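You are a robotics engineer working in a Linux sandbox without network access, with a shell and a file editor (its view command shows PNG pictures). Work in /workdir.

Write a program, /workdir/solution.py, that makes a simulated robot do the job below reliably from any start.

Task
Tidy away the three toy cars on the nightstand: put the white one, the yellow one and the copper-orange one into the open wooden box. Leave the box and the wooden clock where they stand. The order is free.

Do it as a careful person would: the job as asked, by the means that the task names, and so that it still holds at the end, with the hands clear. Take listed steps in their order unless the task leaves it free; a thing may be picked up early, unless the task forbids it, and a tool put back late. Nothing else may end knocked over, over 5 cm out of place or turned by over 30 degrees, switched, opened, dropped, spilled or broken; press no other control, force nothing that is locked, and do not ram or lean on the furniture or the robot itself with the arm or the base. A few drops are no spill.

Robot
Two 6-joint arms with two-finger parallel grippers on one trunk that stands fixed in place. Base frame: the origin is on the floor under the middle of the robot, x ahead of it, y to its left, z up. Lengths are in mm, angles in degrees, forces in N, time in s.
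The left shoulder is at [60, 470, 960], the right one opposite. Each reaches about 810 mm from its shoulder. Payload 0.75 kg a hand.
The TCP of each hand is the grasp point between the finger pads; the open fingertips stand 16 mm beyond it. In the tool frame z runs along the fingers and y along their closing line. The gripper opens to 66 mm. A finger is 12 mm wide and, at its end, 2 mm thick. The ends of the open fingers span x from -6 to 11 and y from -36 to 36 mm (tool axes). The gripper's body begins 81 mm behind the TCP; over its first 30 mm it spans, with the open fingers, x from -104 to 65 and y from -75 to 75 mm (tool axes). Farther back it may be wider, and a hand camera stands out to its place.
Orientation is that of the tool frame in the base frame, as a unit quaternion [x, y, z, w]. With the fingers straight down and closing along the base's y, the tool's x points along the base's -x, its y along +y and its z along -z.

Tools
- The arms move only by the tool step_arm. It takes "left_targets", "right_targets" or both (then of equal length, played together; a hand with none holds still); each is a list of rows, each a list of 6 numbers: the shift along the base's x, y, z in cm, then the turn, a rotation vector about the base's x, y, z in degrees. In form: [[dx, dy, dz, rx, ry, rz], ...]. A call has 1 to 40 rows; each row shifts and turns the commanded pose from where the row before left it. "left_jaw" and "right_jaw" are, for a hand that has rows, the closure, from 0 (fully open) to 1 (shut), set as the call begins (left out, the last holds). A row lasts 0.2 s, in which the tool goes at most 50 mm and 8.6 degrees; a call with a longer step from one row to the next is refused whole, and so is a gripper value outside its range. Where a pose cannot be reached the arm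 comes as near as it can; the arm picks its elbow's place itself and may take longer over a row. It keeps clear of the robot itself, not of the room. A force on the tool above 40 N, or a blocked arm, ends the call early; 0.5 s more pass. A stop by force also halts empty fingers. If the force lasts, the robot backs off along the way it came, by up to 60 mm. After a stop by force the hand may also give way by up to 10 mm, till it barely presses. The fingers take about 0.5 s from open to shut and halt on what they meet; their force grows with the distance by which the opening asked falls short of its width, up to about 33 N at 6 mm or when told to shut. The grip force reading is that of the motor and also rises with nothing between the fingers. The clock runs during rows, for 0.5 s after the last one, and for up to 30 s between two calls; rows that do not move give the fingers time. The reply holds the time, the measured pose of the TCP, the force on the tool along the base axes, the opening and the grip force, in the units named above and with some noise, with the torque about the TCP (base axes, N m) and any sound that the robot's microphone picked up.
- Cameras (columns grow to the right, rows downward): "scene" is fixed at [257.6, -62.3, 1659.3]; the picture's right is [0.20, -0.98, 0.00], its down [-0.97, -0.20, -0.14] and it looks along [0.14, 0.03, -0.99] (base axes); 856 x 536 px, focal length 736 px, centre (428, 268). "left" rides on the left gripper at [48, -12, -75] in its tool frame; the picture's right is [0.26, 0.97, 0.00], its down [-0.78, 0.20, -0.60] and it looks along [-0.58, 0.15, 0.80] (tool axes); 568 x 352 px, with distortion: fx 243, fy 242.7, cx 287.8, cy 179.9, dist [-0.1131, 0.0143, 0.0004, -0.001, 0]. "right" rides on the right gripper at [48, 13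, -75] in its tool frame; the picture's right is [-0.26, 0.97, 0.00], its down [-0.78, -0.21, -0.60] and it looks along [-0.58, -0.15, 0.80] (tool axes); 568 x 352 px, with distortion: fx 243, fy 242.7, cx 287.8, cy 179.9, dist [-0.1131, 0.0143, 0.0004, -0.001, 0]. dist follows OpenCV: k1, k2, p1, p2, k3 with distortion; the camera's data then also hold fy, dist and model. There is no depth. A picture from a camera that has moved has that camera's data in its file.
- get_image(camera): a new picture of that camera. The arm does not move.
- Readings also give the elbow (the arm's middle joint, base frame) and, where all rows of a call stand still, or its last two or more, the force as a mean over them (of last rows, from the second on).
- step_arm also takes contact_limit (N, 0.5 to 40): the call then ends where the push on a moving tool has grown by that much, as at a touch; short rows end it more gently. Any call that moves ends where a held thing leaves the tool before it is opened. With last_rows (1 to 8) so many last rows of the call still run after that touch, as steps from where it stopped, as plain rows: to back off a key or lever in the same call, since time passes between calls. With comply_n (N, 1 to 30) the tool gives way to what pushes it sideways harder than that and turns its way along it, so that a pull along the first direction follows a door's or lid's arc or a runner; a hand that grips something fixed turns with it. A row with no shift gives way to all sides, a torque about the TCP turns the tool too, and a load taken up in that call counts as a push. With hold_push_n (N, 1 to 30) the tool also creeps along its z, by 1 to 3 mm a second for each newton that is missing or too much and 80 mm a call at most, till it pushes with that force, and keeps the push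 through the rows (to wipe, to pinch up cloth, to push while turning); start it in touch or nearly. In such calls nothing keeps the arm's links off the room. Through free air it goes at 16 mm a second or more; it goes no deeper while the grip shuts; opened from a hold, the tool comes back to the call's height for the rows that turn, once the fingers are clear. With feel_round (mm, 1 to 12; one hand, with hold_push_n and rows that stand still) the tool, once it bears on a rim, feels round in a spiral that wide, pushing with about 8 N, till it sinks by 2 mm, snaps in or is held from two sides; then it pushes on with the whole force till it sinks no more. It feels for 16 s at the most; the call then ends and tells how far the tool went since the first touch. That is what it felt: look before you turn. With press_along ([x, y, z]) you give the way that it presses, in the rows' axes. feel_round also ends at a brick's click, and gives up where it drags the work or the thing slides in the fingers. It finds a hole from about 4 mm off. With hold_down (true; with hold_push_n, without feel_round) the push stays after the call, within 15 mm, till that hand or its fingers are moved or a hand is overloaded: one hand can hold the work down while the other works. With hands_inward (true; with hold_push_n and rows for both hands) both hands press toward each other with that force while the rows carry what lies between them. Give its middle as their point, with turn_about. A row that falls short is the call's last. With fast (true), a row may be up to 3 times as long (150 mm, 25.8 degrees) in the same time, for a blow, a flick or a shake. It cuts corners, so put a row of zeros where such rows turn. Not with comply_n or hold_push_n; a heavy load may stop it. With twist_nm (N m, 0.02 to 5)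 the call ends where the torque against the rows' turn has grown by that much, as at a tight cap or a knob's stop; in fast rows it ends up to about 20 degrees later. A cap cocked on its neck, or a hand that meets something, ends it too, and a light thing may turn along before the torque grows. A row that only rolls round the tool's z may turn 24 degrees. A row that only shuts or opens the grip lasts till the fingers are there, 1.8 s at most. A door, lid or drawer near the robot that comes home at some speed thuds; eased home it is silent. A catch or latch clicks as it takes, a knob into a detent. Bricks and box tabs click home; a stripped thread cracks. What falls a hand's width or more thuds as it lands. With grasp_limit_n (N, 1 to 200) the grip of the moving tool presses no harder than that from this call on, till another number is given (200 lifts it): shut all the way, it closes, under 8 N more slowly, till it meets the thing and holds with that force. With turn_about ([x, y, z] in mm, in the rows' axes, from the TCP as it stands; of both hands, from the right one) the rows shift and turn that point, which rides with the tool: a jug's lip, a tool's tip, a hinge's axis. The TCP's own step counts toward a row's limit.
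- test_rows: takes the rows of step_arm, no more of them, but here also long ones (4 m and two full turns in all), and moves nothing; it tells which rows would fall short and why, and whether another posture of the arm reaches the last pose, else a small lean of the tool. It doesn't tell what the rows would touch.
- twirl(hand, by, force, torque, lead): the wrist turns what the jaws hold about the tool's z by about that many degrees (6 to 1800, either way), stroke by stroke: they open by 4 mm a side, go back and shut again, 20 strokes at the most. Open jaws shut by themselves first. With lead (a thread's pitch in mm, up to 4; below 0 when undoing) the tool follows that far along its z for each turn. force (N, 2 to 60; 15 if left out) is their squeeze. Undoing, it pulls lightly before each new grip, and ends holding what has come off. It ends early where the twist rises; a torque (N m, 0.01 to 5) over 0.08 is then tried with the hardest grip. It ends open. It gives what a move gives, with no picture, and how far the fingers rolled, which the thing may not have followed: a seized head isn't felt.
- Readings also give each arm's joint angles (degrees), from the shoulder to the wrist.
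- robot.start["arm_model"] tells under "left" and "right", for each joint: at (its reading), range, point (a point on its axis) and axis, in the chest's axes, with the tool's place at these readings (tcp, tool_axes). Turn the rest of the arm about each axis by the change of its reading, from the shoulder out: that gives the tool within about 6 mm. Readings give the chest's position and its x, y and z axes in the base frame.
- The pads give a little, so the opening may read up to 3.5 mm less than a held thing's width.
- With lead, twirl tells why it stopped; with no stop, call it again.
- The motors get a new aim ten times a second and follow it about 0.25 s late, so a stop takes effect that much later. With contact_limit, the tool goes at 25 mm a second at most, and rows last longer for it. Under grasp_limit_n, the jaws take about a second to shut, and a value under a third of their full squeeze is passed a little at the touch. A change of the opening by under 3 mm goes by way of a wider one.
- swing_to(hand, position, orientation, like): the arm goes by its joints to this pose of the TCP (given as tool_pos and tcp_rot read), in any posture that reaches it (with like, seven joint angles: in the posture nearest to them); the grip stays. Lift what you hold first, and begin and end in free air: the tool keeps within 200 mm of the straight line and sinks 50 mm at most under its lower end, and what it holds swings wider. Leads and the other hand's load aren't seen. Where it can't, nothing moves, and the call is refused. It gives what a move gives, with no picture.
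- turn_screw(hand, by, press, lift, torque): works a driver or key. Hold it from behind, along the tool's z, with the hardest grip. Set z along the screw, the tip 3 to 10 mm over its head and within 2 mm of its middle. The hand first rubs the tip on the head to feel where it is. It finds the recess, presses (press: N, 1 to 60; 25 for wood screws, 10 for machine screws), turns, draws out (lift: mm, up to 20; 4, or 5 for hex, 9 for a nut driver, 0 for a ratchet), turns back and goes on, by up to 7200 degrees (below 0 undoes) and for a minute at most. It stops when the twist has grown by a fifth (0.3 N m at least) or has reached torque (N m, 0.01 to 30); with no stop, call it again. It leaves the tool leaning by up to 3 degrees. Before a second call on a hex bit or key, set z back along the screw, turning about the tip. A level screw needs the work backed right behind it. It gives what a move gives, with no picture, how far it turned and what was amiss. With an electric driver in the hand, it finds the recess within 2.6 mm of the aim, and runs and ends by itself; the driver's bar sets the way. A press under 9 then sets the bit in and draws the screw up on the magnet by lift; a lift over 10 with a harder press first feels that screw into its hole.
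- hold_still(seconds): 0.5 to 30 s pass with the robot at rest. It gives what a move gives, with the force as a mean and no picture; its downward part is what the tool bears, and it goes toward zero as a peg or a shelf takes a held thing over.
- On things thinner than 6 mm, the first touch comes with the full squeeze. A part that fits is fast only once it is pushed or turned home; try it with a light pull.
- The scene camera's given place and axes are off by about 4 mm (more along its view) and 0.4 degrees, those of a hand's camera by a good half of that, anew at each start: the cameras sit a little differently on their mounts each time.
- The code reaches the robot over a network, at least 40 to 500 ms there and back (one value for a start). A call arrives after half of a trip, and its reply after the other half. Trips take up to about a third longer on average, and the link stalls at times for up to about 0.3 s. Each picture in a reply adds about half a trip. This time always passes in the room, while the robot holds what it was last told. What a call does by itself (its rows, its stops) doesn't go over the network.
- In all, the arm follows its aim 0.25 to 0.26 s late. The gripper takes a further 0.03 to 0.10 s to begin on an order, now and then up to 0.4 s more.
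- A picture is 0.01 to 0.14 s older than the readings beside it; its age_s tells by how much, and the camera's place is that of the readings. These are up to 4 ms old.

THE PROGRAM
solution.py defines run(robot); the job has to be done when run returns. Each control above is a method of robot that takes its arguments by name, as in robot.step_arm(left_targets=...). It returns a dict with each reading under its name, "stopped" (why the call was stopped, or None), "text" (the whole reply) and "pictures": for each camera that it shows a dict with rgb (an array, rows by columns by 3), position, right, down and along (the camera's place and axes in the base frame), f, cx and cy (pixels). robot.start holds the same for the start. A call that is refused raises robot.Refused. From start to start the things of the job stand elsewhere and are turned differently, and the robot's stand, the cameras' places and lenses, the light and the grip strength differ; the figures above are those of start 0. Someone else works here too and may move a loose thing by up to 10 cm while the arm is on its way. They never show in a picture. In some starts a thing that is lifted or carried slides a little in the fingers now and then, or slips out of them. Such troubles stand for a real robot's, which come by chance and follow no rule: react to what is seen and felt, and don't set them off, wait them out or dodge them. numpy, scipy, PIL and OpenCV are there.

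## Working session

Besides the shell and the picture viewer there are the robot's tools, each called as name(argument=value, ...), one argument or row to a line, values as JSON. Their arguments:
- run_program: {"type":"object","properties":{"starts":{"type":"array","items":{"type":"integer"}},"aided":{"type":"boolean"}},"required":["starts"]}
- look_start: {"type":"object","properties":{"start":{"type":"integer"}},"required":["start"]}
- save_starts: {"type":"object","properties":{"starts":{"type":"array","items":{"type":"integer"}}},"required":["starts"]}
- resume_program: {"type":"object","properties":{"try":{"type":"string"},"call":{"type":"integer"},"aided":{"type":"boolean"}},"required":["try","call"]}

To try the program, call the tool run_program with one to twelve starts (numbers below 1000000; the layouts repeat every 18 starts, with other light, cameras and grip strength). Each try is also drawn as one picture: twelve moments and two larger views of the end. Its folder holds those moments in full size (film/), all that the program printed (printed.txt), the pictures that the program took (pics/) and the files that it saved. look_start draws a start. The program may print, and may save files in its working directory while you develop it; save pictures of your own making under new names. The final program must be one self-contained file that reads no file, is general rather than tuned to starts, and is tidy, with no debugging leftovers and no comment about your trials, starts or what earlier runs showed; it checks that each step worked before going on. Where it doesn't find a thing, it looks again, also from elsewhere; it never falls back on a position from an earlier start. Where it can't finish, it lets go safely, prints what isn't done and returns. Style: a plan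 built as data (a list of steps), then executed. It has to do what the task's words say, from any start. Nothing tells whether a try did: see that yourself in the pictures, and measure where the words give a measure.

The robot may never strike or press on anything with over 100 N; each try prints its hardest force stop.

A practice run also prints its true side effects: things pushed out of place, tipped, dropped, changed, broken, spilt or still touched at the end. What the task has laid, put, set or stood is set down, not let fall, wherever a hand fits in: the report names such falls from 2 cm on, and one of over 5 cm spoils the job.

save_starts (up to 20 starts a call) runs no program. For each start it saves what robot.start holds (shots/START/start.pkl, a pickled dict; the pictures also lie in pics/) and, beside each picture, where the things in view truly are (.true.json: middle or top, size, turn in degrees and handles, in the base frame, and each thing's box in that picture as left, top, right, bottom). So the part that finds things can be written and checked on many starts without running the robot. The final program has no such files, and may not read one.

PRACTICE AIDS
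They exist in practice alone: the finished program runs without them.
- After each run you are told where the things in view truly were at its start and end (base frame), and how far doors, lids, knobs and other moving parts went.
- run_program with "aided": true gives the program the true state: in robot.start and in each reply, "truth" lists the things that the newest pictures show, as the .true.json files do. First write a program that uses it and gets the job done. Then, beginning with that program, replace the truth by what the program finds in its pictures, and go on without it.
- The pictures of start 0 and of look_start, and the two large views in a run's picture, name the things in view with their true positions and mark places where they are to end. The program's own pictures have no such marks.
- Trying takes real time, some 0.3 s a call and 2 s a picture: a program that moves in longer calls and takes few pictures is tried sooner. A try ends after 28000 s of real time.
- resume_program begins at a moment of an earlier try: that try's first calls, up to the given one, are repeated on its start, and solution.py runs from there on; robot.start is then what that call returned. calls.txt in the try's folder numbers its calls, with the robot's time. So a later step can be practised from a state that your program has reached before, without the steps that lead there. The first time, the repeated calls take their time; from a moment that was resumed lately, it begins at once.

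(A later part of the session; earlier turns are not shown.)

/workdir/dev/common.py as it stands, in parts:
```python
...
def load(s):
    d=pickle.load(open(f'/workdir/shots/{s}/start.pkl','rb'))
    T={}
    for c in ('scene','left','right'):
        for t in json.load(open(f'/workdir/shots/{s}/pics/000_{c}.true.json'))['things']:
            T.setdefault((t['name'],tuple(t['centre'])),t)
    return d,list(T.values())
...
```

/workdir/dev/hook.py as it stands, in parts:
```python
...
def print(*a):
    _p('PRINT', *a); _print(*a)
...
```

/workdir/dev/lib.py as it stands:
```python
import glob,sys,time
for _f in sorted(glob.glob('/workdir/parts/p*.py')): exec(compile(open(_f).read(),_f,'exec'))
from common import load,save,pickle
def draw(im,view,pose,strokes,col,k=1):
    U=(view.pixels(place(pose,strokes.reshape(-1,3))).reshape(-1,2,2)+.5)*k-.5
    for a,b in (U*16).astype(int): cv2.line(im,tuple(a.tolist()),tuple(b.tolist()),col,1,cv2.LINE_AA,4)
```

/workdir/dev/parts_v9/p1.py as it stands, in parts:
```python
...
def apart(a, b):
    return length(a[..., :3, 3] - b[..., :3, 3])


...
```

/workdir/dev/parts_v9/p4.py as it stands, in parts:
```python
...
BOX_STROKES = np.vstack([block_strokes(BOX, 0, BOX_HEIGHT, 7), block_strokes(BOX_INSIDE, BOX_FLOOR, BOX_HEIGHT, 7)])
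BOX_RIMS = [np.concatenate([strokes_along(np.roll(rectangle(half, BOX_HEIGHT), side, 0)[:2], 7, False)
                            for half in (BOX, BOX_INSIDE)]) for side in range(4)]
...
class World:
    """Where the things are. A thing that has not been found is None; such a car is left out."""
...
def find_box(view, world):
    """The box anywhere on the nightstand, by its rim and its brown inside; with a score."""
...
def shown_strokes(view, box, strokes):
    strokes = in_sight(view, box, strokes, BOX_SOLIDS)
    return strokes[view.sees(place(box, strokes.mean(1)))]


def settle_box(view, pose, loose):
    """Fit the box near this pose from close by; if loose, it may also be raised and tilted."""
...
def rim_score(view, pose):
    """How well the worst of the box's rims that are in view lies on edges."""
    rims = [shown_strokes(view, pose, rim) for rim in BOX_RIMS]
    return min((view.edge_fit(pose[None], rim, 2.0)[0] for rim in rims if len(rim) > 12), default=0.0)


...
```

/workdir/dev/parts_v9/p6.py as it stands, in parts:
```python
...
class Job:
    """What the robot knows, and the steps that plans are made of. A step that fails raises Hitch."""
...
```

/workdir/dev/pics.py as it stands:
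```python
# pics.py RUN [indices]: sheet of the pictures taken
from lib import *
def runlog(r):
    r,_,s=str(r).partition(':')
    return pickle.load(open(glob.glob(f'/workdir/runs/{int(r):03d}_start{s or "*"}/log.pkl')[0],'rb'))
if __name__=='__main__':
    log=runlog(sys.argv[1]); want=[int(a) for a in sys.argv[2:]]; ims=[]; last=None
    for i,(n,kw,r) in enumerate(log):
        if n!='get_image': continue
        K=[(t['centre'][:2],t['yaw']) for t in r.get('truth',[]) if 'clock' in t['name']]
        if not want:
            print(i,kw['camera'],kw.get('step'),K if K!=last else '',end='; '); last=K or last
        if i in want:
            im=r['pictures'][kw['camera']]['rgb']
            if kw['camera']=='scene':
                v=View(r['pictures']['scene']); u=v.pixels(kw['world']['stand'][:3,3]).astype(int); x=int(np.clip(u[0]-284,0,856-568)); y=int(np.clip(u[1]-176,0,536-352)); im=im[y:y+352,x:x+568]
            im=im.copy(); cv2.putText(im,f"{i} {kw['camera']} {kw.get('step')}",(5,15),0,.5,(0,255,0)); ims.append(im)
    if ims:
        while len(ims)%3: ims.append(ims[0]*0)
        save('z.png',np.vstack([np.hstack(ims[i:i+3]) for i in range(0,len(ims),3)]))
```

```bash
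cd /workdir/dev && python - <<'E'
import pickle,numpy as np
L=pickle.load(open('/workdir/runs/027_start249/log.pkl','rb'))
for i,(n,k,r) in list(enumerate(L))[24:46]:
    T=r.get('truth') or []
    b=[(t['name'],t['centre'],t['yaw']) for t in T if 'box' in t['name'] or 'pend' in t['name']]
    print(i,n,k.get('step'),k.get('camera',''),r.get('t'),r.get('right_tool_pos'),r.get('right_force'),r.get('right_joint angles'),b if n=='get_image' else '')
E
python pics.py 27:249 8 26 35 44
```

```text
24 step_arm peek  111.3 [303.9, -469.8, 964.9] [7.7, -0.3, -2.1] [0.0, -15.0, 0.0, 124.8, 0.0, 75.4, 90.0] 
25 step_arm peek  113.7 [303.9, -469.9, 964.7] [6.9, -1.1, -1.1] [0.0, -15.0, 0.0, 124.8, 0.0, 75.4, 90.0] 
26 get_image peek left None None None None [('wooden box', [425.0, -86.0, 724.0], 112.0), ('cage pendant', [470.0, -130.0, 1248.0], -87.0)]
27 step_arm park  118.6 [303.6, -469.9, 964.8] [6.4, 0.1, -2.2] [0.0, -15.1, 0.0, 124.8, 0.0, 75.4, 90.0] 
28 step_arm park  121.1 [303.5, -469.9, 965.0] [5.5, -0.2, -1.1] [0.0, -15.2, 0.0, 124.9, 0.0, 75.4, 90.0] 
29 step_arm reach  133.8 [303.5, -469.8, 965.4] [7.1, -0.6, 1.4] [0.1, -15.3, 0.0, 124.9, 0.0, 75.4, 90.0] 
30 step_arm reach  138.8 [310.0, -481.4, 901.1] [1.1, 0.0, 7.2] [13.9, -1.3, 0.0, 128.4, -22.2, 70.5, 52.9] 
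31 step_arm reach  141.9 [333.1, -466.4, 858.9] [3.8, 1.2, 7.1] [28.1, 11.7, 0.0, 131.0, -43.1, 66.6, 19.0] 
32 step_arm reach  144.9 [374.4, -379.3, 823.1] [-8.2, -8.7, 7.3] [44.5, 24.5, 0.0, 127.3, -61.1, 63.0, -17.4] 
33 step_arm reach  148.0 [413.2, -153.9, 811.5] [-7.2, -12.2, 5.8] [60.3, 36.0, 0.0, 103.6, -68.4, 54.1, -63.6] 
34 step_arm reach  150.9 [362.6, 58.0, 766.8] [-7.8, -19.4, 6.6] [64.8, 52.3, 0.0, 67.7, -22.3, 40.0, -131.0] 
35 get_image choose_grip right None None None None [('wooden box', [387.0, -39.0, 724.0], 111.0)]
36 step_arm close_in  159.8 [365.2, 70.1, 752.0] [-5.8, -9.1, 15.7] [65.1, 56.2, 0.0, 63.1, -22.5, 40.4, -129.3] 
37 step_arm close_in  161.3 [361.5, 53.6, 716.9] [2.6, 5.0, -5.8] [64.6, 59.4, 0.0, 63.0, -21.3, 41.6, -128.1] 
38 hold_still close_in  162.8 [361.4, 54.1, 717.4] [4.3, 10.0, -6.7] [64.7, 59.3, 0.0, 63.0, -21.3, 41.5, -128.1] 
39 step_arm draw_back  164.2 [361.2, 54.2, 717.9] [4.4, 8.8, -6.2] [64.7, 59.3, 0.0, 63.0, -21.3, 41.5, -128.1] 
40 step_arm draw_back  166.9 [354.2, 59.7, 775.5] [10.2, 21.8, -9.5] [65.4, 50.6, 0.0, 69.3, -21.6, 39.6, -129.7] 
41 step_arm park  172.3 [411.5, -284.4, 826.0] [5.7, 7.2, -11.0] [53.4, 30.8, 0.0, 118.8, -73.8, 63.4, -95.2] 
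42 step_arm park  175.8 [317.8, -480.0, 884.2] [-2.2, -0.3, -10.2] [25.7, 6.2, 0.0, 131.6, -39.7, 71.3, -110.0] 
43 step_arm park  179.0 [298.7, -424.8, 964.0] [3.1, 1.7, -8.9] [10.4, -14.8, 0.0, 124.8, 0.4, 75.8, -88.7] 
44 get_image look scene None None None None [('wooden box', [396.0, -69.0, 724.0], 112.0), ('cage pendant', [470.0, -130.0, 1248.0], -87.0)]
45 step_arm peek  198.2 [300.5, -424.6, 967.6] [3.3, 1.5, -3.8] [10.1, -15.2, 0.0, 124.4, 0.7, 75.8, -88.9] 
```

View /workdir/dev/z.png

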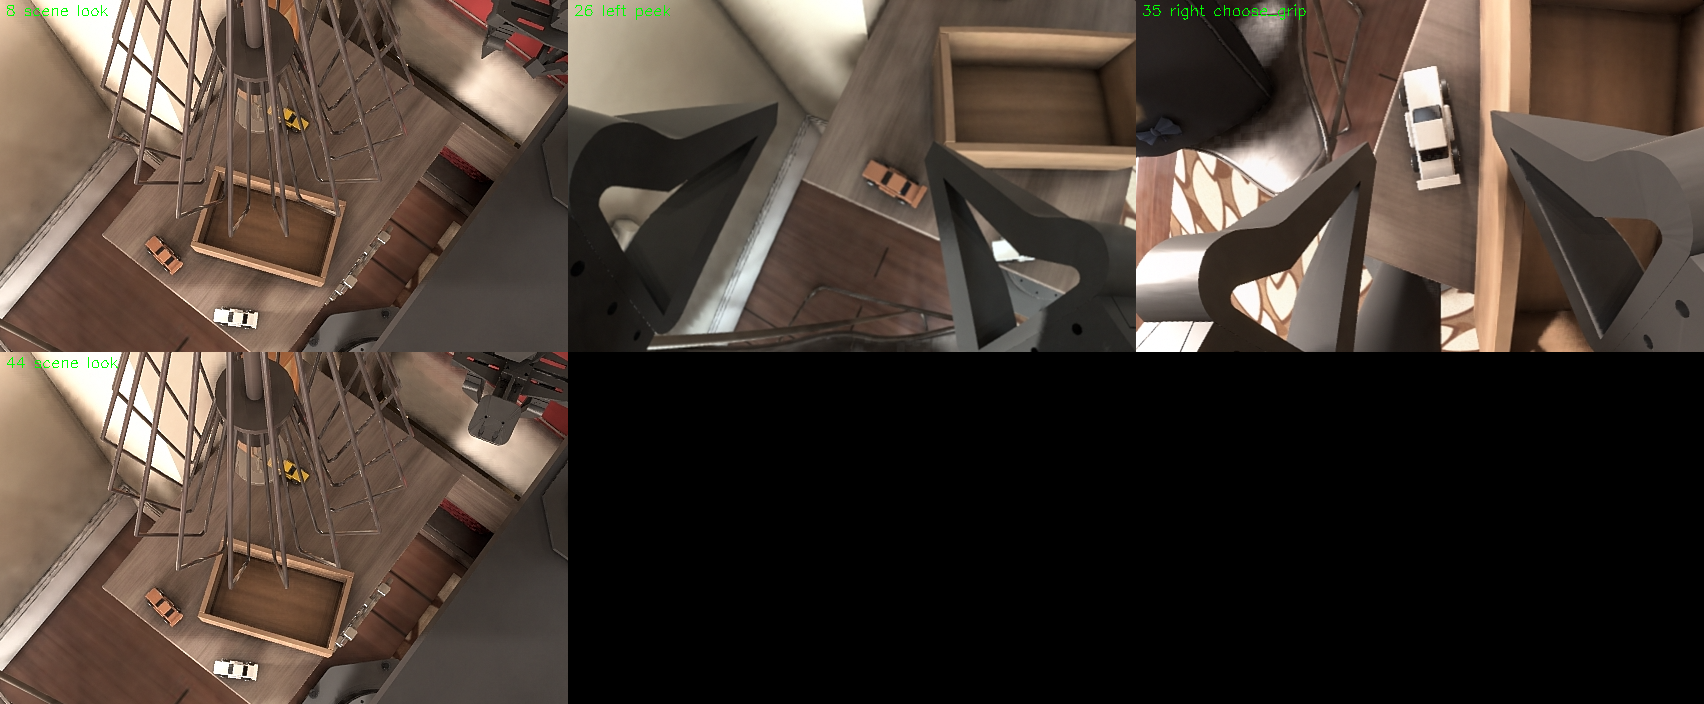

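```bash
cd /workdir && cat parts/p4.py
```

```text
# ---------------------------------------------------------------- finding the things

def car_solids():
    """The painted, the dark and the bright parts of a car, about its middle, nose along x."""
    def discs(radius, ys):
        ring = [(radius * np.cos(angle), radius * np.sin(angle) - 4) for angle in np.arange(8) * np.pi / 4]
        return [solid([(axle + x, side * y, z) for x, z in ring for y in ys])
                for axle in (-AXLE, AXLE) for side in (1, -1)]

    profile = [(-36, -4.5), (36, -4.5), (36, 0.5), (12, 3), (-36, 3)]
    painted = [solid([(x, y, z) for x, z in profile for y in (-10.5, 10.5)]),
               block((-11.5, 11.5), (-14, 14), (-4.5, 0.5)),
               block((-12.5, 4.5), (-9, 9), (9, 10)),
               block((-36, -30), (-13, 13), (5.5, 7))]
    cabin = solid([*product((-18.5, 12.5), (-8, 8), [3]), *product((-12.5, 4.5), (-8.5, 8.5), [9.2])])
    return painted, [cabin, *discs(6, (11, 14))], discs(3.7, (13, 14.1))


CAR_PAINTED, CAR_DARK, CAR_BRIGHT = car_solids()
BOX_INSIDE = BOX - BOX_WALL
BOX_SOLIDS = ([block((side * BOX_INSIDE[0], side * BOX[0]), (-BOX[1], BOX[1]), (0, BOX_HEIGHT)) for side in (-1, 1)]
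              + [block((-BOX[0], BOX[0]), (side * BOX_INSIDE[1], side * BOX[1]), (0, BOX_HEIGHT)) for side in (-1, 1)]
              + [block((-BOX[0], BOX[0]), (-BOX[1], BOX[1]), (0, BOX_FLOOR))])
BOX_STROKES = np.vstack([block_strokes(BOX, 0, BOX_HEIGHT, 7), block_strokes(BOX_INSIDE, BOX_FLOOR, BOX_HEIGHT, 7)])
BOX_RIMS = [np.concatenate([strokes_along(np.roll(rectangle(half, BOX_HEIGHT), side, 0)[:2], 7, False)
                            for half in (BOX, BOX_INSIDE)]) for side in range(4)]


@dataclass
class World:
    """Where the things are. A thing that has not been found is None; such a car is left out."""
    lamp: np.ndarray
    stand: np.ndarray
    box: np.ndarray = None
    clock: np.ndarray = None
    cars: dict = field(default_factory=dict)
    rolls: dict = field(default_factory=dict)       # how far each car has rolled over from its pose

    def in_box(self, points):
        if self.box is None:
            return np.zeros(points.shape[:-1], bool)
        return block_distance(local(self.box, points)[..., :2], BOX_INSIDE) < 0

    def ground(self, points):
        """The height of what a car at these points would stand on."""
        return TOP + BOX_FLOOR * self.in_box(points)

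    def parked(self, points, yaw):
        """The poses of a car that stands at these points."""
        return standing(points[..., 0], points[..., 1], self.ground(points) + CAR[2], yaw)

    def move_box(self, pose):
        """Note a new pose of the box; the cars in it go along."""
        if self.box is not None:
            pose = facing(pose, self.box)
            self.cars |= {name: pose @ inverse(self.box) @ self.cars[name] for name in self.boxed_cars()}
        self.box = pose

    def boxed_cars(self):
        return [name for name, pose in self.cars.items() if self.in_box(pose[:3, 3])]

    def on_stand(self, step, rim):
        """A grid of points on the nightstand, which reaches beyond its edges by rim."""
        flat = combinations(*[np.arange(-half - rim, half + rim, step) for half in STAND], [0])
        return place(self.stand, flat)

    def shows(self, eye, points):
        """Which of these points neither the box nor the clock hides from this eye."""
        shown = np.ones(len(points), bool)
        for pose, solids in ((self.box, BOX_SOLIDS[:4]), (self.clock, [centred_block(CLOCK + 8)])):
            if pose is not None:
                rays = local(pose, points) - local(pose, eye)
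                shown &= cast(solids, local(pose, eye), unit(rays))[0] > length(rays) - 6
        return shown


def best_of(poses, scores, count, spacing):
    """The best poses, no two of them within spacing of each other."""
    scores, chosen = scores.copy(), []
    while len(chosen) < count and scores.max() > -np.inf:
        chosen.append(poses[scores.argmax()])
        scores[apart(poses, chosen[-1]) < spacing] = -np.inf
    return chosen


def surest(fits):
    """Of several fits, each of which ends in its score, the best."""
    return max(fits, key=lambda fit: fit[-1])


def nudged(pose, x, y, z, yaw, pitch=0.0, roll=0.0):
    return pose @ shift(x, y, z) @ turn(2, yaw) @ turn(1, pitch) @ turn(0, roll)


def settle(view, pose, strokes, spread, blurs, count=96, pull=0.0):
    """Fit a thing's strokes to the edges near this pose; blurs are in mm."""
    for blur in blurs:
        pixels = blur * view.scale(pose[:3, 3])
        row, score = maximise(lambda rows: view.edge_fit(nudged(pose, *rows.T), strokes, pixels), spread, count, pull)
        pose, spread = nudged(pose, *row), np.multiply(spread, 0.4)
    return pose, score


def find_room(view):
    """The pendant by its wires and the nightstand below it by its outline."""
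    x, y, phase = combinations(np.arange(250, 760, 9), np.arange(-450, 450, 9), np.arange(0, 360 / LAMP_LOOPS, 2.5)).T
    poses = standing(x, y, 0, phase)
    lower = lamp_strokes(110)
    lower = lower[(lower[:, :, 1:].min(1)[:, 1] < 1300) & (length(lower[:, 1] - lower[:, 0]) > 30)]
    outline = strokes_along(rectangle(STAND, 0), 12)
    found = []
    for lamp in best_of(poses, view.edge_fit(poses, lower, 4.0), 4, 25):
        lamp, lamp_score = settle(view, lamp, lamp_strokes(25), [5, 5, 0.1, 1.5], (3.5, 2.5))
        yaw, dx, dy = combinations(np.arange(-45, 45, 1.5), np.arange(-16, 17, 4), np.arange(-16, 17, 4)).T
        yaw += np.degrees(np.arctan2(lamp[1, 3], lamp[0, 3]))
        stands = standing(lamp[0, 3] + dx, lamp[1, 3] + dy, TOP, yaw) @ shift(*-LAMP_OVER_STAND)
        stand = stands[view.edge_fit(stands, outline[::2], 2.5).argmax()]
        stand, stand_score = settle(view, stand, outline, [2, 2, 0.1, 0.6], (2.0,))
        found.append((World(lamp, stand), lamp_score + 0.5 * stand_score))
    return surest(found)


def cover_lamp(view, lamp):
    for ends in place(lamp, lamp_strokes(80).reshape(-1, 3)).reshape(-1, 2, 3):
        if local(view.pose, ends)[:, 2].min() > 30:
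            view.cover_line(ends, 5)
    ring = place(turn(2, np.arange(0, 360, 20)), np.array([[37.0, 0, 0]]))[:, 0]
    for low, high in ((1170, 1245), (1435, 1460)):
        hub = place(lamp, np.vstack([ring + [0, 0, low], ring + [0, 0, high]]))
        if local(view.pose, hub)[:, 2].min() > 30:
            view.cover(hub)


def cover_fingers(view, tool, gap):
    for side, heights in product((-1, 1), ((FINGER_TIP + 2, -40), (-40, -54, -66))):
        corners = [(edge * (width + 1.5), side * (gap / 2 + y), z) for z in heights
                   for width, thick in [finger_section(z)] for edge in (-1, 1) for y in (-2, thick + 3)]
        view.cover(place(tool, np.array(corners)))


def wood_colour(view, world, known=None):
    """The colour of the nightstand's top in this picture, or the known one if too little of it shows."""
    points = world.on_stand(8, -15)
    if world.box is not None:
        eye = local(world.box, view.eye)
        points = points[cast(BOX_SOLIDS, eye, unit(local(world.box, points) - eye))[1] < 0]
    pixels = view.pixels(points[view.sees(points)])
    if len(pixels) > 150:
        return np.median(view.read(view.colour, pixels), 0)
    return np.median(view.colour, (0, 1)) if known is None else known


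def likeness(view, colour, tolerance):
    """For each pixel, from 0 to 1, how near its hue is to this colour's."""
    offset = (blurred(view.colour, 1.0)[..., 1:] - view.wood[1:] - colour) / tolerance
    return np.exp(-0.5 * (offset ** 2).sum(-1)).astype(np.float32)


def filling(view, image, poses, inside, outside):
    """For each pose, how much more the image holds at the inside points than at the outside ones."""
    image = np.dstack([image * view.clear, view.clear])

    def share(points):
        sums = view.read(image, view.pixels(place(poses, points))).sum(1)
        return sums[:, 0] / (sums[:, 1] + 0.15 * len(points))

    return share(inside) - share(outside)


def find_box(view, world):
    """The box anywhere on the nightstand, by its rim and its brown inside; with a score."""
    x, y, _ = world.on_stand(10, -45).T
    poses = standing(x[:, None], y[:, None], TOP, np.arange(0, 180, 6)).reshape(-1, 4, 4)
    brown = likeness(view, (0.10, 0.12), (0.05, 0.06))
    inside = combinations(np.linspace(-55, 55, 4), np.linspace(-97, 97, 6), [BOX_HEIGHT])
    outside = strokes_along(rectangle(BOX + 25, BOX_HEIGHT / 2), 40)[:, 0]
    fill = filling(view, brown, poses, inside[::2], outside[::2])
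    poses, fill = poses[fill > 0.4 * fill.max()], fill[fill > 0.4 * fill.max()]
    if not len(poses):
        return None, 0.0
    rim = strokes_along(rectangle(BOX - BOX_WALL / 2, BOX_HEIGHT), 16)
    found = []
    for pose in best_of(poses, view.edge_fit(poses, rim, 6 * view.scale(world.stand[:3, 3])) + 0.2 * fill, 4, 14):
        pose, score = settle(view, pose, in_sight(view, pose, BOX_STROKES, BOX_SOLIDS), [5, 5, 0.1, 3], (3.0, 1.5))
        found.append((pose, score + 0.2 * filling(view, brown, pose[None], inside, outside)[0]))
    return surest(found)


def shown_strokes(view, box, strokes):
    strokes = in_sight(view, box, strokes, BOX_SOLIDS)
    return strokes[view.sees(place(box, strokes.mean(1)))]


def settle_box(view, pose, loose):
    """Fit the box near this pose from close by; if loose, it may also be raised and tilted."""
    strokes = shown_strokes(view, pose, BOX_STROKES)
    middle = strokes.mean((0, 1))
    start, spread = pose @ shift(*middle), [4, 4, 3.5, 2, 2, 2] if loose else [3, 3, 0, 1]
    fits = [settle(view, start @ shift(x, y), strokes - middle, spread, (2.2, 1.0), pull=0.001)
            for x, y in combinations(*[(-BOX_WALL, 0, BOX_WALL)] * 2)]
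    return surest([(fit, score - (apart(fit, start) / 80) ** 2) for fit, score in fits])[0] @ shift(*-middle)


def rim_score(view, pose):
    """How well the worst of the box's rims that are in view lies on edges."""
    rims = [shown_strokes(view, pose, rim) for rim in BOX_RIMS]
    return min((view.edge_fit(pose[None], rim, 2.0)[0] for rim in rims if len(rim) > 12), default=0.0)


def clock_faces():
    """Points on the clock's front, sides and top, and the outward normal at each."""
    points, normals = [], []
    for axis, side in ((0, -1), (1, -1), (1, 1), (2, 1)):
        marks = [np.linspace(4 - half, half - 4, round(half / 9) + 1) for half in CLOCK]
        marks[axis] = [side * CLOCK[axis]]
        points.append(combinations(*marks))
        normals.append(np.tile(side * np.eye(3)[axis], (len(points[-1]), 1)))
    return np.vstack(points), np.vstack(normals)


def find_clock(view, world):
    """The clock anywhere on the nightstand, by its orange case, its tan dial and its edges; with a score."""
    def fill(poses, some=slice(None)):
        eyes = place(inverse(poses), view.eye[None])
        shown = np.maximum((unit(eyes - points[some]) * normals[some]).sum(-1), 0)
        votes = view.read(colours, view.pixels(place(poses, points[some])))
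        return 4 * (shown * np.where(on_dial[some], votes[..., 1], votes[..., 0])).mean(1)

    points, normals = clock_faces()
    on_dial = block_distance(points[:, 1:], CLOCK[1:]) < -9
    orange, tan = likeness(view, (0.23, 0.28), (0.06, 0.09)), likeness(view, (0.055, 0.22), (0.04, 0.07))
    colours = (2 * np.dstack([orange, np.maximum(orange, tan)]) - 1) * view.clear[..., None]
    x, y, _ = world.on_stand(10, -15).T
    poses = standing(x[:, None], y[:, None], TOP + CLOCK[2], yaw_of(world.stand) + np.arange(-30, 31, 15))
    poses, strokes, found = poses.reshape(-1, 4, 4), block_strokes(CLOCK[:2], -CLOCK[2], CLOCK[2], 8), []
    for pose in best_of(poses, fill(poses, slice(None, None, 3)), 5, 18):
        def score(rows):
            tries = nudged(pose, *rows.T)
            return fill(tries) + 0.5 * view.edge_fit(tries, edges, 2.5 * view.scale(pose[:3, 3]))

        edges = in_sight(view, pose, strokes, [centred_block(CLOCK)])
        row, best = maximise(score, [9, 9, 0, 6], count=96, pull=0.002)
        found.append((nudged(pose, *row), best))
    return surest(found)


# ---------------------------------------------------------------- finding the cars

SURE_CAR = 0.45                              # the least score of a car that is found
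PLAIN_CAR = 0.7                              # and of one that leaves no doubt which side of it is up
CAR_SURROUND = centred_block(CAR + (7, 6, 3))
# For each ground and paint, the colours of the five parts of a car's image: ground, top, flank, dark, bright.
LIVERIES = CHANNEL_WEIGHT * np.array([[(ground, paint, np.add(paint, (-0.22, 0, 0)), DARK, BRIGHT)
                                       for paint in PAINTS.values()] for ground in ((0, 0, 0), BOX_WOOD)], np.float32)
# The angles about its length at which a car can lie, and how much higher its middle is then.
LIES = {0: 0, 180: 0, 90: 4, 270: 4, 120: 3, 240: 3}


def level_grid(pose, half, step):
    """A grid of points in the xy plane of a pose, with a point at its origin."""
    xs, ys = (step * np.arange(-(size // step), size // step + 1) for size in half)
    return place(pose, combinations(xs, ys, [0])).reshape(len(xs), len(ys), 3)


def car_image(eye, pose, roll, grid):
    """Look at a car through a grid: the point met, in the pose's axes, and a flag for each of the five parts."""
    body = shift(0, 0, LIES[roll]) @ turn(0, roll)
    eye = local(pose @ body, eye)
    rays = unit(local(pose @ body, grid.reshape(-1, 3)) - eye)
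    reach, met, normal = cast(CAR_PAINTED + CAR_DARK + CAR_BRIGHT, eye, rays)
    unpainted = met - len(CAR_PAINTED)
    part = np.select([unpainted >= len(CAR_DARK), unpainted >= 0, met < 0, normal @ body[2, :3] > 0.5], [4, 3, 0, 1], 2)
    parts = (part[:, None] == np.arange(5)) & (cast([CAR_SURROUND], eye, rays)[1] == 0)[:, None]
    passing = np.clip(-(rays[:, 1:] @ eye[1:]) / (rays[:, 1:] ** 2).sum(1), length(eye) - 30, length(eye) + 30)
    return place(body, eye + rays * np.where(met < 0, passing, reach)[:, None]), parts.astype(np.float32)


def car_scores(sums, parts, boxed):
    """How well each paint correlates with each of many patches of a picture, from the sums of its moments
    over the five parts. A patch counts for less where it is faint or partly hidden.
    """
    shown = np.maximum(sums[..., 4].sum(1), 1e-3)[:, None, None]
    shares, colours = sums[..., 4] / shown[:, 0], sums[..., :3] / shown
    mean = colours.sum(1)
    common = np.tensordot(colours - shares[..., None] * mean[:, None], LIVERIES, ((1, 2), (2, 3)))
    own = np.tensordot(shares, length(LIVERIES) ** 2, (1, 2)) - length(np.tensordot(shares, LIVERIES, (1, 2))) ** 2
    seen = sums[..., 3].sum(1)[:, None, None] / shown - length(mean)[:, None, None] ** 2
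    own = np.maximum(own, 0.05)
    scores = common / np.sqrt(own * np.maximum(seen, 0.75 * own)) * np.minimum(shown / (0.8 * parts.sum()), 1) ** 0.45
    return scores[np.arange(len(sums)), np.asarray(boxed, int)]


def settle_car(view, world, name, pose, roll, spread, blurs, ground=1.0):
    """Fit a car near this pose; returns its pose and a score, which is zero if another paint fits better.

    The ground around the car counts with the given weight.
    """
    def scores(rows):
        seen = view.read(moments, view.pixels(place(nudged(pose, *rows.T), points)))
        return car_scores(unhidden.T @ seen, parts, world.in_box(pose[:3, 3]))

    paint = list(PAINTS).index(name)
    for blur in blurs:
        points, parts = car_image(view.eye, pose, roll, level_grid(pose, (56, 44), 0.8 + 0.8 * blur))
        points, parts = points[parts.any(1)], parts[parts.any(1)] * np.float32((ground, 1, 1, 1, 1))
        unhidden = parts * world.shows(view.eye, place(pose, points))[:, None]
        moments = view.moments(0.7 * blur * view.scale(pose[:3, 3]))
        row, score = maximise(lambda rows: scores(rows)[:, paint], spread, count=64, pull=0.003)
        score *= scores(row[None]).argmax() == paint
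        pose, spread = nudged(pose, *row), np.multiply(spread, 0.5)
    return pose, score


def find_cars(view, world, names, area, half, roll=0):
    """Search a rectangle of the nightstand for these cars, rolled over so far; returns a pose and a score for each."""
    step = 3.3
    grid = level_grid(area, np.add(half, 25), step)
    grid[..., 2] = world.ground(grid) + CAR[2]
    points, pixels = grid.reshape(-1, 3), view.pixels(grid)
    shown = (world.shows(view.eye, points) & (unit(view.eye - points)[:, 2] > 0.4)).reshape(grid.shape[:2])
    seen = view.sees(grid) & shown
    middle = grid[seen].mean(0) if seen.any() else area[:3, 3]
    plan = view.read(view.moments(1.3 * view.scale(middle)), pixels) * shown[..., None]
    possible = blurred(seen.astype(np.float32), 3).ravel() > 0.3
    possible &= block_distance(local(area, points), half) <= 0
    possible &= block_distance(local(world.stand, points), STAND) < 0
    if not possible.any():
        return {name: (None, 0.0) for name in names}
    points, frame = points[possible], standing(*middle, yaw_of(area))
    boxed, window, yaws, scores = world.in_box(points), level_grid(frame, (47, 47), step), np.arange(0, 360, 20), []
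    for yaw in yaws:
        parts = car_image(view.eye, frame @ turn(2, yaw), roll, window)[1]
        sums = [cv2.filter2D(plan, -1, part.reshape(window.shape[:2]), borderType=cv2.BORDER_CONSTANT)
                for part in parts.T]
        scores.append(car_scores(np.stack(sums, 2).reshape(-1, 5, 5)[possible], parts, boxed))
    found = {}
    for name in names:
        fits = np.array(scores)[..., list(PAINTS).index(name)]
        poses = standing(*points.T, yaw_of(area) + yaws[fits.argmax(0)])
        likely = fits.max(0) >= fits.max() - 0.15
        rough = [settle_car(view, world, name, pose @ turn(2, nose), roll, [4, 3, 0, 7], [2.5])
                 for pose in best_of(poses[likely], fits.max(0)[likely], 3, 25) for nose in (0, 180)]
        found[name] = settle_car(view, world, name, surest(rough)[0], roll, [1.5, 1.5, 0, 3], [1.0])
    return found


def seek_cars(view, world, names, area, half, upright=()):
    """The pose, roll and score of each of these cars that the picture shows. One that does not plainly stand
    on its wheels is also sought on its sides and roof, unless it is among the upright ones.
    """
    fits = {name: [] for name in names}
    for roll in LIES:
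        sought = [name for name in names if not roll or (name not in upright and fits[name][0][-1] < PLAIN_CAR)]
        for name, (pose, score) in find_cars(view, world, sought, area, half, roll).items() if sought else ():
            unexpected = roll not in (0, world.rolls.get(name))
            fits[name].append((pose, roll, score - 0.09 * unexpected))
    return {name: surest(some) for name, some in fits.items() if surest(some)[-1] > SURE_CAR}
```

```bash
cd /workdir && cat parts/p3.py; cat dev/lib.py; cat dev/tcar.py | head -40
```

```text
# ---------------------------------------------------------------- pictures

CHANNEL_WEIGHT = np.array([1.0, 4.0, 2.5], np.float32)


def blurred(image, sigma):
    return cv2.GaussianBlur(image, (0, 0), sigma)


class View:
    """One picture with its camera, and a mask of the pixels that nothing near the lens covers."""

    def __init__(self, picture):
        self.pose = np.eye(4)
        self.pose[:3] = np.column_stack([picture[key] for key in ("right", "down", "along", "position")])
        self.focal = np.array([picture["f"], picture.get("fy", picture["f"])])
        self.centre = np.array([picture["cx"], picture["cy"]])
        self.dist = np.array(picture.get("dist", np.zeros(5)), float)
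        red, green, blue = np.moveaxis(np.log(picture["rgb"].astype(np.float32) + 8), -1, 0)
        self.colour = np.dstack([(red + green + blue) / 3, red - green, green - blue])
        self.clear = np.ones(red.shape, np.float32)
        self.wood = None
        self.edge_maps, self.moment_maps = {}, {}

    @property
    def eye(self):
        return self.pose[:3, 3]

    def pixels(self, points):
        seen = local(self.pose, points).astype(np.float32)
        depth = np.maximum(seen[..., 2], 1)
        x, y = np.clip(seen[..., 0] / depth, -3, 3), np.clip(seen[..., 1] / depth, -3, 3)
        if self.dist.any():
            k1, k2, p1, p2, k3 = self.dist.tolist()
            r2 = x * x + y * y
            gain = 1 + r2 * (k1 + r2 * (k2 + r2 * k3))
            x, y = (x * gain + 2 * p1 * x * y + p2 * (r2 + 2 * x * x),
                    y * gain + 2 * p2 * x * y + p1 * (r2 + 2 * y * y))
        return (np.stack([x, y], -1) * self.focal + self.centre).astype(np.float32)

    def scale(self, point):
        """Pixels for one mm at this point."""
        return self.focal[0] / max(local(self.pose, point)[2], 20)

    def sees(self, points):
        return (self.read(self.clear, self.pixels(points)) > 0.99) & (local(self.pose, points)[..., 2] > 20)

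    @staticmethod
    def read(image, pixels):
        """The image at these pixels; zero outside it."""
        flat = pixels.reshape(-1, 2)
        padded = np.zeros(((len(flat) // 1024 + 1) * 1024, 2), np.float32)
        padded[:len(flat)] = flat
        values = cv2.remap(image, padded.reshape(-1, 1024, 2), None, cv2.INTER_LINEAR)
        return values.reshape(len(padded), -1)[:len(flat)].reshape(pixels.shape[:-1] + image.shape[2:])

    def cover(self, points):
        """Mask what the convex hull of these points hides."""
        cv2.fillConvexPoly(self.clear, cv2.convexHull(self.pixels(points).round().astype(np.int32)), 0)
        self.edge_maps, self.moment_maps = {}, {}

    def cover_line(self, ends, width):
        a, b = (self.pixels(ends) * 16).round().astype(int).tolist()
        cv2.line(self.clear, a, b, 0, max(round(width * self.scale(ends[0])), 1), shift=4)
        self.edge_maps, self.moment_maps = {}, {}

    def cover_balls(self, middles, radii):
        corners = unit(combinations([-1, 0, 1], [-1, 0, 1], [-1, 0, 1]))
        for middle, radius in zip(middles, radii):
            if local(self.pose, middle)[2] > radius:
                self.cover(middle + radius * corners)

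    def moments(self, blur):
        """For each pixel its blurred colour, the square of that, and 1; zeros where it is masked."""
        blur = round(max(blur, 0.4) * 3) / 3
        if blur not in self.moment_maps:
            clear = self.clear[..., None]
            colour = blurred((self.colour - self.wood) * CHANNEL_WEIGHT * clear, blur)
            colour /= blurred(self.clear, blur)[..., None] + 1e-3
            self.moment_maps[blur] = np.dstack([colour, length(colour) ** 2, clear]) * clear
        return self.moment_maps[blur]

    def edges(self, blur):
        """The direction of the edges about each pixel, as a vector at twice their angle."""
        if not self.edge_maps:
            smooth = blurred(self.colour, 0.9) * CHANNEL_WEIGHT
            across, down = (cv2.Sobel(smooth, cv2.CV_32F, *order, scale=1 / 8) for order in ((1, 0), (0, 1)))
            power = (across ** 2 + down ** 2).sum(-1)
            doubled = np.dstack([(down ** 2 - across ** 2).sum(-1), -2 * (across * down).sum(-1)])
            weight = self.clear / (np.sqrt(power) + 1e-6) / (np.sqrt(power) + 0.05)
            self.edge_maps[0] = doubled * weight[..., None]
        if blur not in self.edge_maps:
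            self.edge_maps[blur] = blurred(self.edge_maps[0], blur) - blurred(self.edge_maps[0], 3 * blur + 5)
        return self.edge_maps[blur]

    def edge_fit(self, poses, strokes, blur):
        """For each pose, how well the short strokes (k x 2 x 3) of a model lie on edges of the picture."""
        edges, scores = self.edges(round(max(blur, 0.6), 1)), []
        for some in np.array_split(poses, 1 + len(poses) * len(strokes) // 100000):
            ends = self.pixels(place(some, strokes.reshape(-1, 3))).reshape(len(some), -1, 2, 2)
            found = self.read(edges, (ends[:, :, 0] + ends[:, :, 1]) / 2)
            u, v = np.moveaxis(ends[:, :, 1] - ends[:, :, 0], -1, 0)
            agree = (found[..., 0] * (u * u - v * v) + found[..., 1] * 2 * u * v) / (u * u + v * v + 1e-9)
            scores.append(agree.mean(1))
        return np.concatenate(scores)


def strokes_along(corners, spacing, closed=True):
    """Cut a line through these corners into strokes."""
    corners = np.array(corners, float)
    strokes = []
    for a, b in list(zip(corners, np.roll(corners, -1, 0)))[:None if closed else -1]:
        marks = np.linspace(a, b, max(round(length(b - a) / spacing), 1) + 1)
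        strokes.append(np.stack([marks[:-1], marks[1:]], 1))
    return np.concatenate(strokes)


def rectangle(half, z):
    return np.array([(sx * half[0], sy * half[1], z) for sx, sy in ((1, 1), (-1, 1), (-1, -1), (1, -1))], float)


def block_strokes(half, low, high, spacing):
    rings = rectangle(half, low), rectangle(half, high)
    return np.concatenate([strokes_along(ring, spacing) for ring in rings]
                          + [strokes_along(pair, spacing, False) for pair in zip(*rings)])


def in_sight(view, pose, strokes, solids):
    """The strokes that the thing's own solids do not hide."""
    eye = local(pose, view.eye)
    rays = strokes.mean(1) - eye
    return strokes[cast(solids, eye, unit(rays))[0] > length(rays) - 2]


def lamp_strokes(spacing):
    wire = np.column_stack([LAMP_WIRE[:, 0], np.zeros(len(LAMP_WIRE)), LAMP_WIRE[:, 1]])
    loop = strokes_along(wire, spacing, False).reshape(-1, 3)
    return place(turn(2, np.arange(LAMP_LOOPS) * 360 / LAMP_LOOPS), loop).reshape(-1, 2, 3)


import glob,sys,time
for _f in sorted(glob.glob('/workdir/parts/p*.py')): exec(compile(open(_f).read(),_f,'exec'))
from common import load,save,pickle
def draw(im,view,pose,strokes,col,k=1):
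    U=(view.pixels(place(pose,strokes.reshape(-1,3))).reshape(-1,2,2)+.5)*k-.5
    for a,b in (U*16).astype(int): cv2.line(im,tuple(a.tolist()),tuple(b.tolist()),col,1,cv2.LINE_AA,4)
from pics import *
R,a,b=sys.argv[1],int(sys.argv[2]),int(sys.argv[3]); h=sys.argv[4]
log=runlog(R); last=None
for i in range(a,min(b,len(log))):
    n,kw,r=log[i]; T=[(t['centre'],t['yaw'],t.get('tilt')) for t in r.get('truth') or [] if 'toy' in t['name']]
    print(i,n[:4],kw.get('step'),r.get('t'),r.get(h+'_tool_pos'),r.get(h+'_finger_gap'),[x for x in T if x not in (last or [])], [l for l in r['text'].split('\n') if 'heard' in l.lower()],r.get('stopped') or ''); last=T
```

```bash
cd /workdir/dev && cat > tboxev.py <<'E'
import pickle,glob,numpy as np
for f in sorted(glob.glob('/workdir/runs/0[12]*/log.pkl')):
    if int(f.split('/')[-2][:3])<17: continue
    try: L=pickle.load(open(f,'rb'))
    except Exception as e: print(f,e); continue
    last=None; out=[]
    for i,(n,k,r) in enumerate(L):
        T=[t for t in (r.get('truth') or []) if 'box' in t['name']]
        if n not in('get_image','start') or not T: continue
        c=np.array(T[0]['centre'][:2]); y=T[0]['yaw']
        if last is not None and np.hypot(*(c-last[0]))>6: out.append(f"{last[2]}->{i} {k.get('step')} {k.get('camera')} d={(c-last[0]).round()} yaw {y-last[1]:.0f}")
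        last=c,y,i
    if out: print(f.split('/')[-2],out)
E
python tboxev.py; du -sh ../runs; df -h /workdir | tail -1
```

```text
020_start97 ['7->12 choose_grip right d=[-49.  29.] yaw 0', '14->27 choose_place right d=[ 9. -3.] yaw 1']
027_start240 ['276->287 check_grip left d=[ 3. -8.] yaw -3']
027_start249 ['26->35 choose_grip right d=[-38.  47.] yaw -1', '35->44 look scene d=[  9. -30.] yaw 1']
3.8G	../runs
/dev/vda        252G  5.4G   76G   7% /
```

```bash
cd /workdir/dev && cat replay.py; cat > tbox2.py <<'E'
from pics import *
import os
def mkview(kw,r):
    cam=kw['camera']; W=World(**kw['world']); H=kw['hands'][cam]
    return W,H
rows=[]
for f in sorted(glob.glob('/workdir/runs/02[017]*/log.pkl'))[int(sys.argv[1])::2]:
    L=pickle.load(open(f,'rb')); start=L[0][2]
    class R: pass
    R.start=start
    job=Job(R)
    for i,(n,kw,r) in enumerate(L):
        if n!='get_image' or kw.get('step')!='choose_grip': continue
        cam=kw['camera']; hand=job.hands[cam]
        job.world=World(**kw['world']); job.room_known=True
        for nm,h in job.hands.items():
            d=kw['hands'][nm]; h.joints=d['joints']; h.aim=h.joints; h.offsets=d['offsets']; h.gap=d['gap']; h.arm.drift=kw['drift']
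        R.get_image=staticmethod(lambda camera,r=r:r)
        view=job.view(cam); W=job.world
        T=[t for t in r['truth'] if 'box' in t['name']]
        err=np.hypot(*(W.box[:2,3]-kw['drift'][:2]-T[0]['centre'][:2])) if T else -1
        ns=len(shown_strokes(view,W.box,BOX_STROKES)); s=''
        if ns>=30:
            p=settle_box(view,W.box,True); s=f'rim {rim_score(view,p):.2f} moved {apart(p,W.box):.0f} nr {sum(len(shown_strokes(view,p,x))>12 for x in BOX_RIMS)}'
        p,sc=find_box(view,W)
        print(f.split('/')[-2],i,f'err {err:.0f} n {ns}',s,'| find',None if p is None else f'{sc:.2f} off {apart(p,W.box):.0f}',flush=True)
E
export OMP_NUM_THREADS=1 OPENBLAS_NUM_THREADS=1; (python tbox2.py 0 > b0.txt 2>&1 &) ; python tbox2.py 1 > b1.txt 2>&1; sleep 10; cat b0.txt b1.txt | sort | cut -c5-120 | head -150
```

```text
# helpers: rebuild a Job from the pictures of a try without a log
from tplan import *
import json
def pic(run,name):
    d=json.load(open(f'/workdir/runs/{run}/pics/{name}.json')); d['rgb']=cv2.imread(f'/workdir/runs/{run}/pics/{name}.png')[...,::-1]; return d
class Fake:
    def __init__(s,run):
        s.run=run; s.start=pickle.load(open(f'/workdir/shots/{run.split("start")[1]}/start.pkl','rb')); s.next=None
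    def get_image(s,camera): return {'pictures':{camera:pic(s.run,s.next)}}
def rebuilt(run,first,*scenes):
    r=Fake(run); job=Job(r); r.next='001_scene'; job.find_room()
    Hand.follow=lambda h,p,pace=0:(setattr(h,'aim',p[-1]),setattr(h,'joints',p[-1]))
    for h in job.hands.values(): job.park(h)
    r.next=first; job.find_room()
    for s in scenes: r.next=s; job.look()
    return job
def F(P): return 'None' if P is None else f"({P[0,3]:.0f},{P[1,3]:.0f},{P[2,3]:.0f}|{yaw_of(P):.0f})"
def tool_of(job,hand,name): return View(pic(job.robot.run,name)).pose@inverse(job.hands[hand].own_view.pose)
def desc(job,r): return r and f'{r.car} {r.hand} cost {r.cost:.2f} tilt {r.tilt:.0f}->{r.rest.tilts:.0f} grip {F(r.grip)} rest {F(r.rest.spots)} {"BOX" if job.world.in_box(r.rest.spots[:3,3]) else "TOW %d/%d"%(r.hold.gap,r.hold.overhang) if r.hold is not FIRM else "relay"}'
start100 118 err 5 n 79 rim 0.35 moved 4 nr 1 | find 0.08 off 72
start100 160 err 6 n 13  | find 0.04 off 252
start100 23 err 7 n 9  | find 0.02 off 182
start100 72 err 5 n 60 rim 0.00 moved 15 nr 0 | find 0.07 off 115
start101 107 err 2 n 49 rim 0.37 moved 3 nr 1 | find 0.07 off 58
start101 13 err 3 n 0  | find 0.02 off 227
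start101 151 err 2 n 92 rim 0.37 moved 7 nr 1 | find 0.12 off 53
start101 160 err 2 n 40 rim 0.31 moved 3 nr 1 | find 0.06 off 53
start101 54 err 1 n 0  | find 0.03 off 213
start101 79 err 1 n 29  | find 0.05 off 45
start102 130 err 5 n 96 rim 0.25 moved 12 nr 3 | find 0.21 off 123
start102 14 err 4 n 31 rim 0.00 moved 9 nr 0 | find 0.05 off 48
start102 170 err 1 n 43 rim 0.28 moved 3 nr 1 | find 0.05 off 42
start102 209 err 1 n 128 rim 0.20 moved 4 nr 3 | find 0.12 off 107
start102 245 err 2 n 83 rim 0.28 moved 9 nr 2 | find 0.14 off 326
start102 54 err 5 n 41 rim 0.27 moved 10 nr 1 | find 0.07 off 68
start102 93 err 4 n 131 rim 0.14 moved 2 nr 3 | find 0.10 off 98
start103 113 err 5 n 157 rim 0.28 moved 7 nr 3 | find 0.20 off 6
start103 12 err 9 n 0  | find 0.03 off 318
start103 154 err 5 n 211 rim 0.26 moved 2 nr 3 | find 0.30 off 3
start103 22 err 9 n 164 rim 0.18 moved 14 nr 3 | find 0.14 off 83
start103 70 err 5 n 65 rim 0.58 moved 11 nr 1 | find 0.18 off 134
start92 116 err 7 n 21  | find 0.06 off 61
start92 188 err 7 n 8  | find 0.05 off 106
start92 23 err 9 n 20  | find 0.06 off 51
start92 260 err 7 n 37 rim 0.24 moved 5 nr 1 | find 0.11 off 62
start92 322 err 7 n 75 rim 0.34 moved 2 nr 2 | find 0.09 off 42
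start92 74 err 5 n 26  | find 0.07 off 60
start93 104 err 4 n 15  | find 0.08 off 40
start93 13 err 8 n 28  | find 0.11 off 54
start93 144 err 4 n 58 rim 0.30 moved 5 nr 1 | find 0.09 off 61
start93 184 err 6 n 45 rim 0.30 moved 5 nr 1 | find 0.07 off 25
start93 38 err 3 n 125 rim 0.35 moved 5 nr 3 | find 0.16 off 71
start93 63 err 3 n 0  | find 0.04 off 86
start94 10 err 9 n 0  | find 0.03 off 255
start94 102 err 3 n 0  | find 0.02 off 253
start94 49 err 4 n 224 rim 0.29 moved 3 nr 3 | find 0.28 off 3
start94 92 err 3 n 16  | find 0.09 off 53
start95 10 err 7 n 26  | find 0.10 off 142
start95 141 err 2 n 32 rim 0.00 moved 6 nr 0 | find 0.06 off 67
start95 52 err 2 n 53 rim 0.21 moved 4 nr 1 | find 0.10 off 50
start95 98 err 2 n 33 rim 0.00 moved 12 nr 0 | find 0.10 off 90
start96 107 err 3 n 136 rim 0.19 moved 2 nr 3 | find 0.15 off 3
start96 149 err 4 n 0  | find 0.06 off 257
start96 18 err 8 n 58 rim 0.29 moved 12 nr 1 | find 0.06 off 67
start96 61 err 6 n 61 rim 0.00 moved 17 nr 0 | find 0.06 off 62
start97 100 err 8 n 70 rim 0.34 moved 4 nr 1 | find 0.09 off 32
start97 12 err 57 n 85 rim 0.05 moved 6 nr 1 | find 0.13 off 81
start97 154 err 5 n 78 rim 0.32 moved 11 nr 2 | find 0.09 off 42
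start97 192 err 4 n 78 rim 0.26 moved 4 nr 1 | find 0.15 off 18
start97 55 err 2 n 87 rim 0.21 moved 5 nr 1 | find 0.11 off 56
start98 107 err 11 n 51 rim 0.15 moved 11 nr 1 | find 0.10 off 67
start98 14 err 6 n 10  | find 0.06 off 53
start98 151 err 9 n 25  | find 0.06 off 74
start98 62 err 9 n 55 rim 0.41 moved 3 nr 1 | find 0.11 off 2
start99 100 err 1 n 24  | find 0.07 off 41
start99 11 err 7 n 19  | find 0.06 off 152
start99 114 err 3 n 24  | find 0.03 off 100
start99 161 err 6 n 143 rim 0.13 moved 7 nr 3 | find 0.17 off 90
start99 56 err 3 n 36 rim 0.00 moved 6 nr 0 | find 0.08 off 77
start104 102 err 5 n 19  | find 0.07 off 52
start104 11 err 8 n 24  | find 0.07 off 128
start104 148 err 4 n 47 rim 0.25 moved 8 nr 1 | find 0.02 off 41
start104 20 err 8 n 28  | find 0.07 off 57
start104 64 err 6 n 23  | find 0.04 off 91
start105 136 err 6 n 60 rim 0.38 moved 17 nr 1 | find 0.09 off 38
start105 19 err 12 n 23  | find 0.07 off 82
start105 76 err 6 n 47 rim 0.37 moved 11 nr 1 | find 0.09 off 114
start105 88 err 6 n 84 rim 0.23 moved 3 nr 1 | find 0.11 off 61
start106 112 err 3 n 57 rim 0.28 moved 10 nr 1 | find 0.08 off 81
start106 123 err 3 n 23  | find 0.07 off 103
start106 16 err 11 n 6  | find 0.04 off 88
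start106 64 err 3 n 89 rim 0.30 moved 3 nr 2 | find 0.09 off 44
start107 100 err 7 n 0  | find 0.04 off 127
start107 109 err 7 n 41 rim 0.00 moved 8 nr 0 | find 0.02 off 79
start107 11 err 2 n 89 rim 0.34 moved 14 nr 1 | find 0.11 off 14
start107 152 err 6 n 69 rim 0.34 moved 6 nr 1 | find 0.08 off 62
start107 55 err 5 n 37 rim 0.00 moved 6 nr 0 | find 0.06 off 29
start108 12 err 12 n 89 rim 0.34 moved 8 nr 1 | find 0.10 off 8
start108 133 err 3 n 68 rim 0.21 moved 7 nr 1 | find 0.07 off 94
start108 56 err 4 n 35 rim 0.00 moved 7 nr 0 | find 0.09 off 66
start108 94 err 3 n 40 rim 0.00 moved 12 nr 0 | find 0.06 off 54
start109 159 err 9 n 10  | find 0.04 off 102
start109 25 err 10 n 0  | find 0.04 off 219
start109 258 err 9 n 207 rim 0.23 moved 3 nr 4 | find 0.21 off 3
start109 81 err 6 n 31 rim 0.32 moved 4 nr 1 | find 0.07 off 67
start110 104 err 10 n 19  | find 0.05 off 162
start110 115 err 10 n 25  | find 0.08 off 49
start110 19 err 9 n 16  | find 0.06 off 68
start110 64 err 2 n 1  | find 0.04 off 221
start111 109 err 3 n 56 rim 0.30 moved 2 nr 1 | find 0.02 off 50
start111 13 err 7 n 28  | find 0.09 off 53
start111 156 err 2 n 21  | find 0.07 off 14
start111 22 err 7 n 15  | find 0.02 off 298
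start111 64 err 4 n 16  | find 0.05 off 75
start112 100 err 6 n 13  | find 0.04 off 60
start112 11 err 6 n 0  | find 0.02 off 199
start112 140 err 5 n 10  | find 0.05 off 211
start112 18 err 6 n 40 rim 0.00 moved 14 nr 0 | find 0.03 off 92
start112 60 err 6 n 222 rim 0.28 moved 3 nr 3 | find 0.31 off 7
start113 143 err 5 n 45 rim 0.27 moved 13 nr 1 | find 0.08 off 77
start113 191 err 5 n 29  | find 0.06 off 114
start113 39 err 8 n 24  | find 0.11 off 83
start113 88 err 4 n 57 rim 0.31 moved 11 nr 1 | find 0.06 off 91
start114 125 err 7 n 22  | find 0.06 off 80
start114 165 err 5 n 0  | find 0.06 off 282
start114 18 err 11 n 60 rim 0.31 moved 10 nr 1 | find 0.07 off 25
start114 72 err 7 n 64 rim 0.00 moved 11 nr 0 | find 0.05 off 50
start115 101 err 4 n 23  | find 0.06 off 72
start115 13 err 4 n 89 rim 0.23 moved 8 nr 1 | find 0.11 off 66
start115 162 err 1 n 75 rim 0.42 moved 4 nr 1 | find 0.09 off 57
start115 61 err 5 n 46 rim 0.36 moved 9 nr 1 | find 0.07 off 39
start240 112 err 2 n 81 rim 0.21 moved 12 nr 1 | find 0.11 off 50
start240 14 err 6 n 60 rim 0.30 moved 8 nr 1 | find 0.06 off 70
start240 148 err 3 n 22  | find 0.08 off 52
start240 175 err 3 n 0  | find 0.05 off 278
start240 203 err 0 n 129 rim 0.32 moved 4 nr 2 | find 0.14 off 4
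start240 227 err 1 n 118 rim 0.32 moved 5 nr 2 | find 0.14 off 59
start240 274 err 1 n 45 rim 0.34 moved 11 nr 1 | find 0.10 off 28
start240 313 err 2 n 61 rim 0.35 moved 5 nr 1 | find 0.07 off 31
start240 58 err 2 n 54 rim 0.29 moved 13 nr 1 | find 0.12 off 58
start240 73 err 2 n 1  | find 0.01 off 66
start241 120 err 7 n 78 rim 0.42 moved 5 nr 1 | find 0.09 off 88
start241 172 err 5 n 44 rim 0.35 moved 5 nr 1 | find 0.07 off 31
start241 19 err 8 n 87 rim 0.26 moved 18 nr 1 | find 0.13 off 92
start241 211 err 5 n 24  | find 0.03 off 109
start241 37 err 8 n 60 rim 0.00 moved 11 nr 0 | find 0.08 off 52
start241 66 err 8 n 9  | find 0.05 off 59
start242 110 err 2 n 85 rim 0.31 moved 3 nr 1 | find 0.06 off 32
start242 13 err 5 n 13  | find 0.05 off 80
start242 160 err 3 n 32 rim 0.13 moved 8 nr 1 | find 0.08 off 131
start242 198 err 3 n 35 rim 0.00 moved 3 nr 0 | find 0.06 off 70
start242 21 err 5 n 9  | find 0.02 off 128
start242 70 err 2 n 0  | find 0.03 off 135
start243 119 err 1 n 25  | find 0.04 off 44
start243 13 err 6 n 19  | find 0.04 off 73
start243 160 err 1 n 30 rim 0.00 moved 4 nr 0 | find 0.09 off 22
start243 58 err 2 n 34 rim 0.00 moved 10 nr 0 | find 0.10 off 141
start243 71 err 2 n 18  | find 0.10 off 46
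start249 104 err 7 n 25  | find 0.04 off 52
start249 162 err 7 n 72 rim 0.00 moved 5 nr 0 | find 0.08 off 69
start249 35 err 65 n 22  | find 0.07 off 67
start249 54 err 3 n 28  | find 0.07 off 85
start261 12 err 2 n 21  | find 0.06 off 75
start261 133 err 2 n 29  | find 0.06 off 113
start261 181 err 2 n 33 rim 0.00 moved 3 nr 0 | find 0.11 off 235
start261 35 err 2 n 21  | find 0.04 off 78
start261 84 err 2 n 39 rim 0.16 moved 9 nr 1 | find 0.11 off 74
start267 121 err 4 n 66 rim 0.25 moved 15 nr 1 | find 0.13 off 63
start267 20 err 7 n 21  | find 0.06 off 65
```

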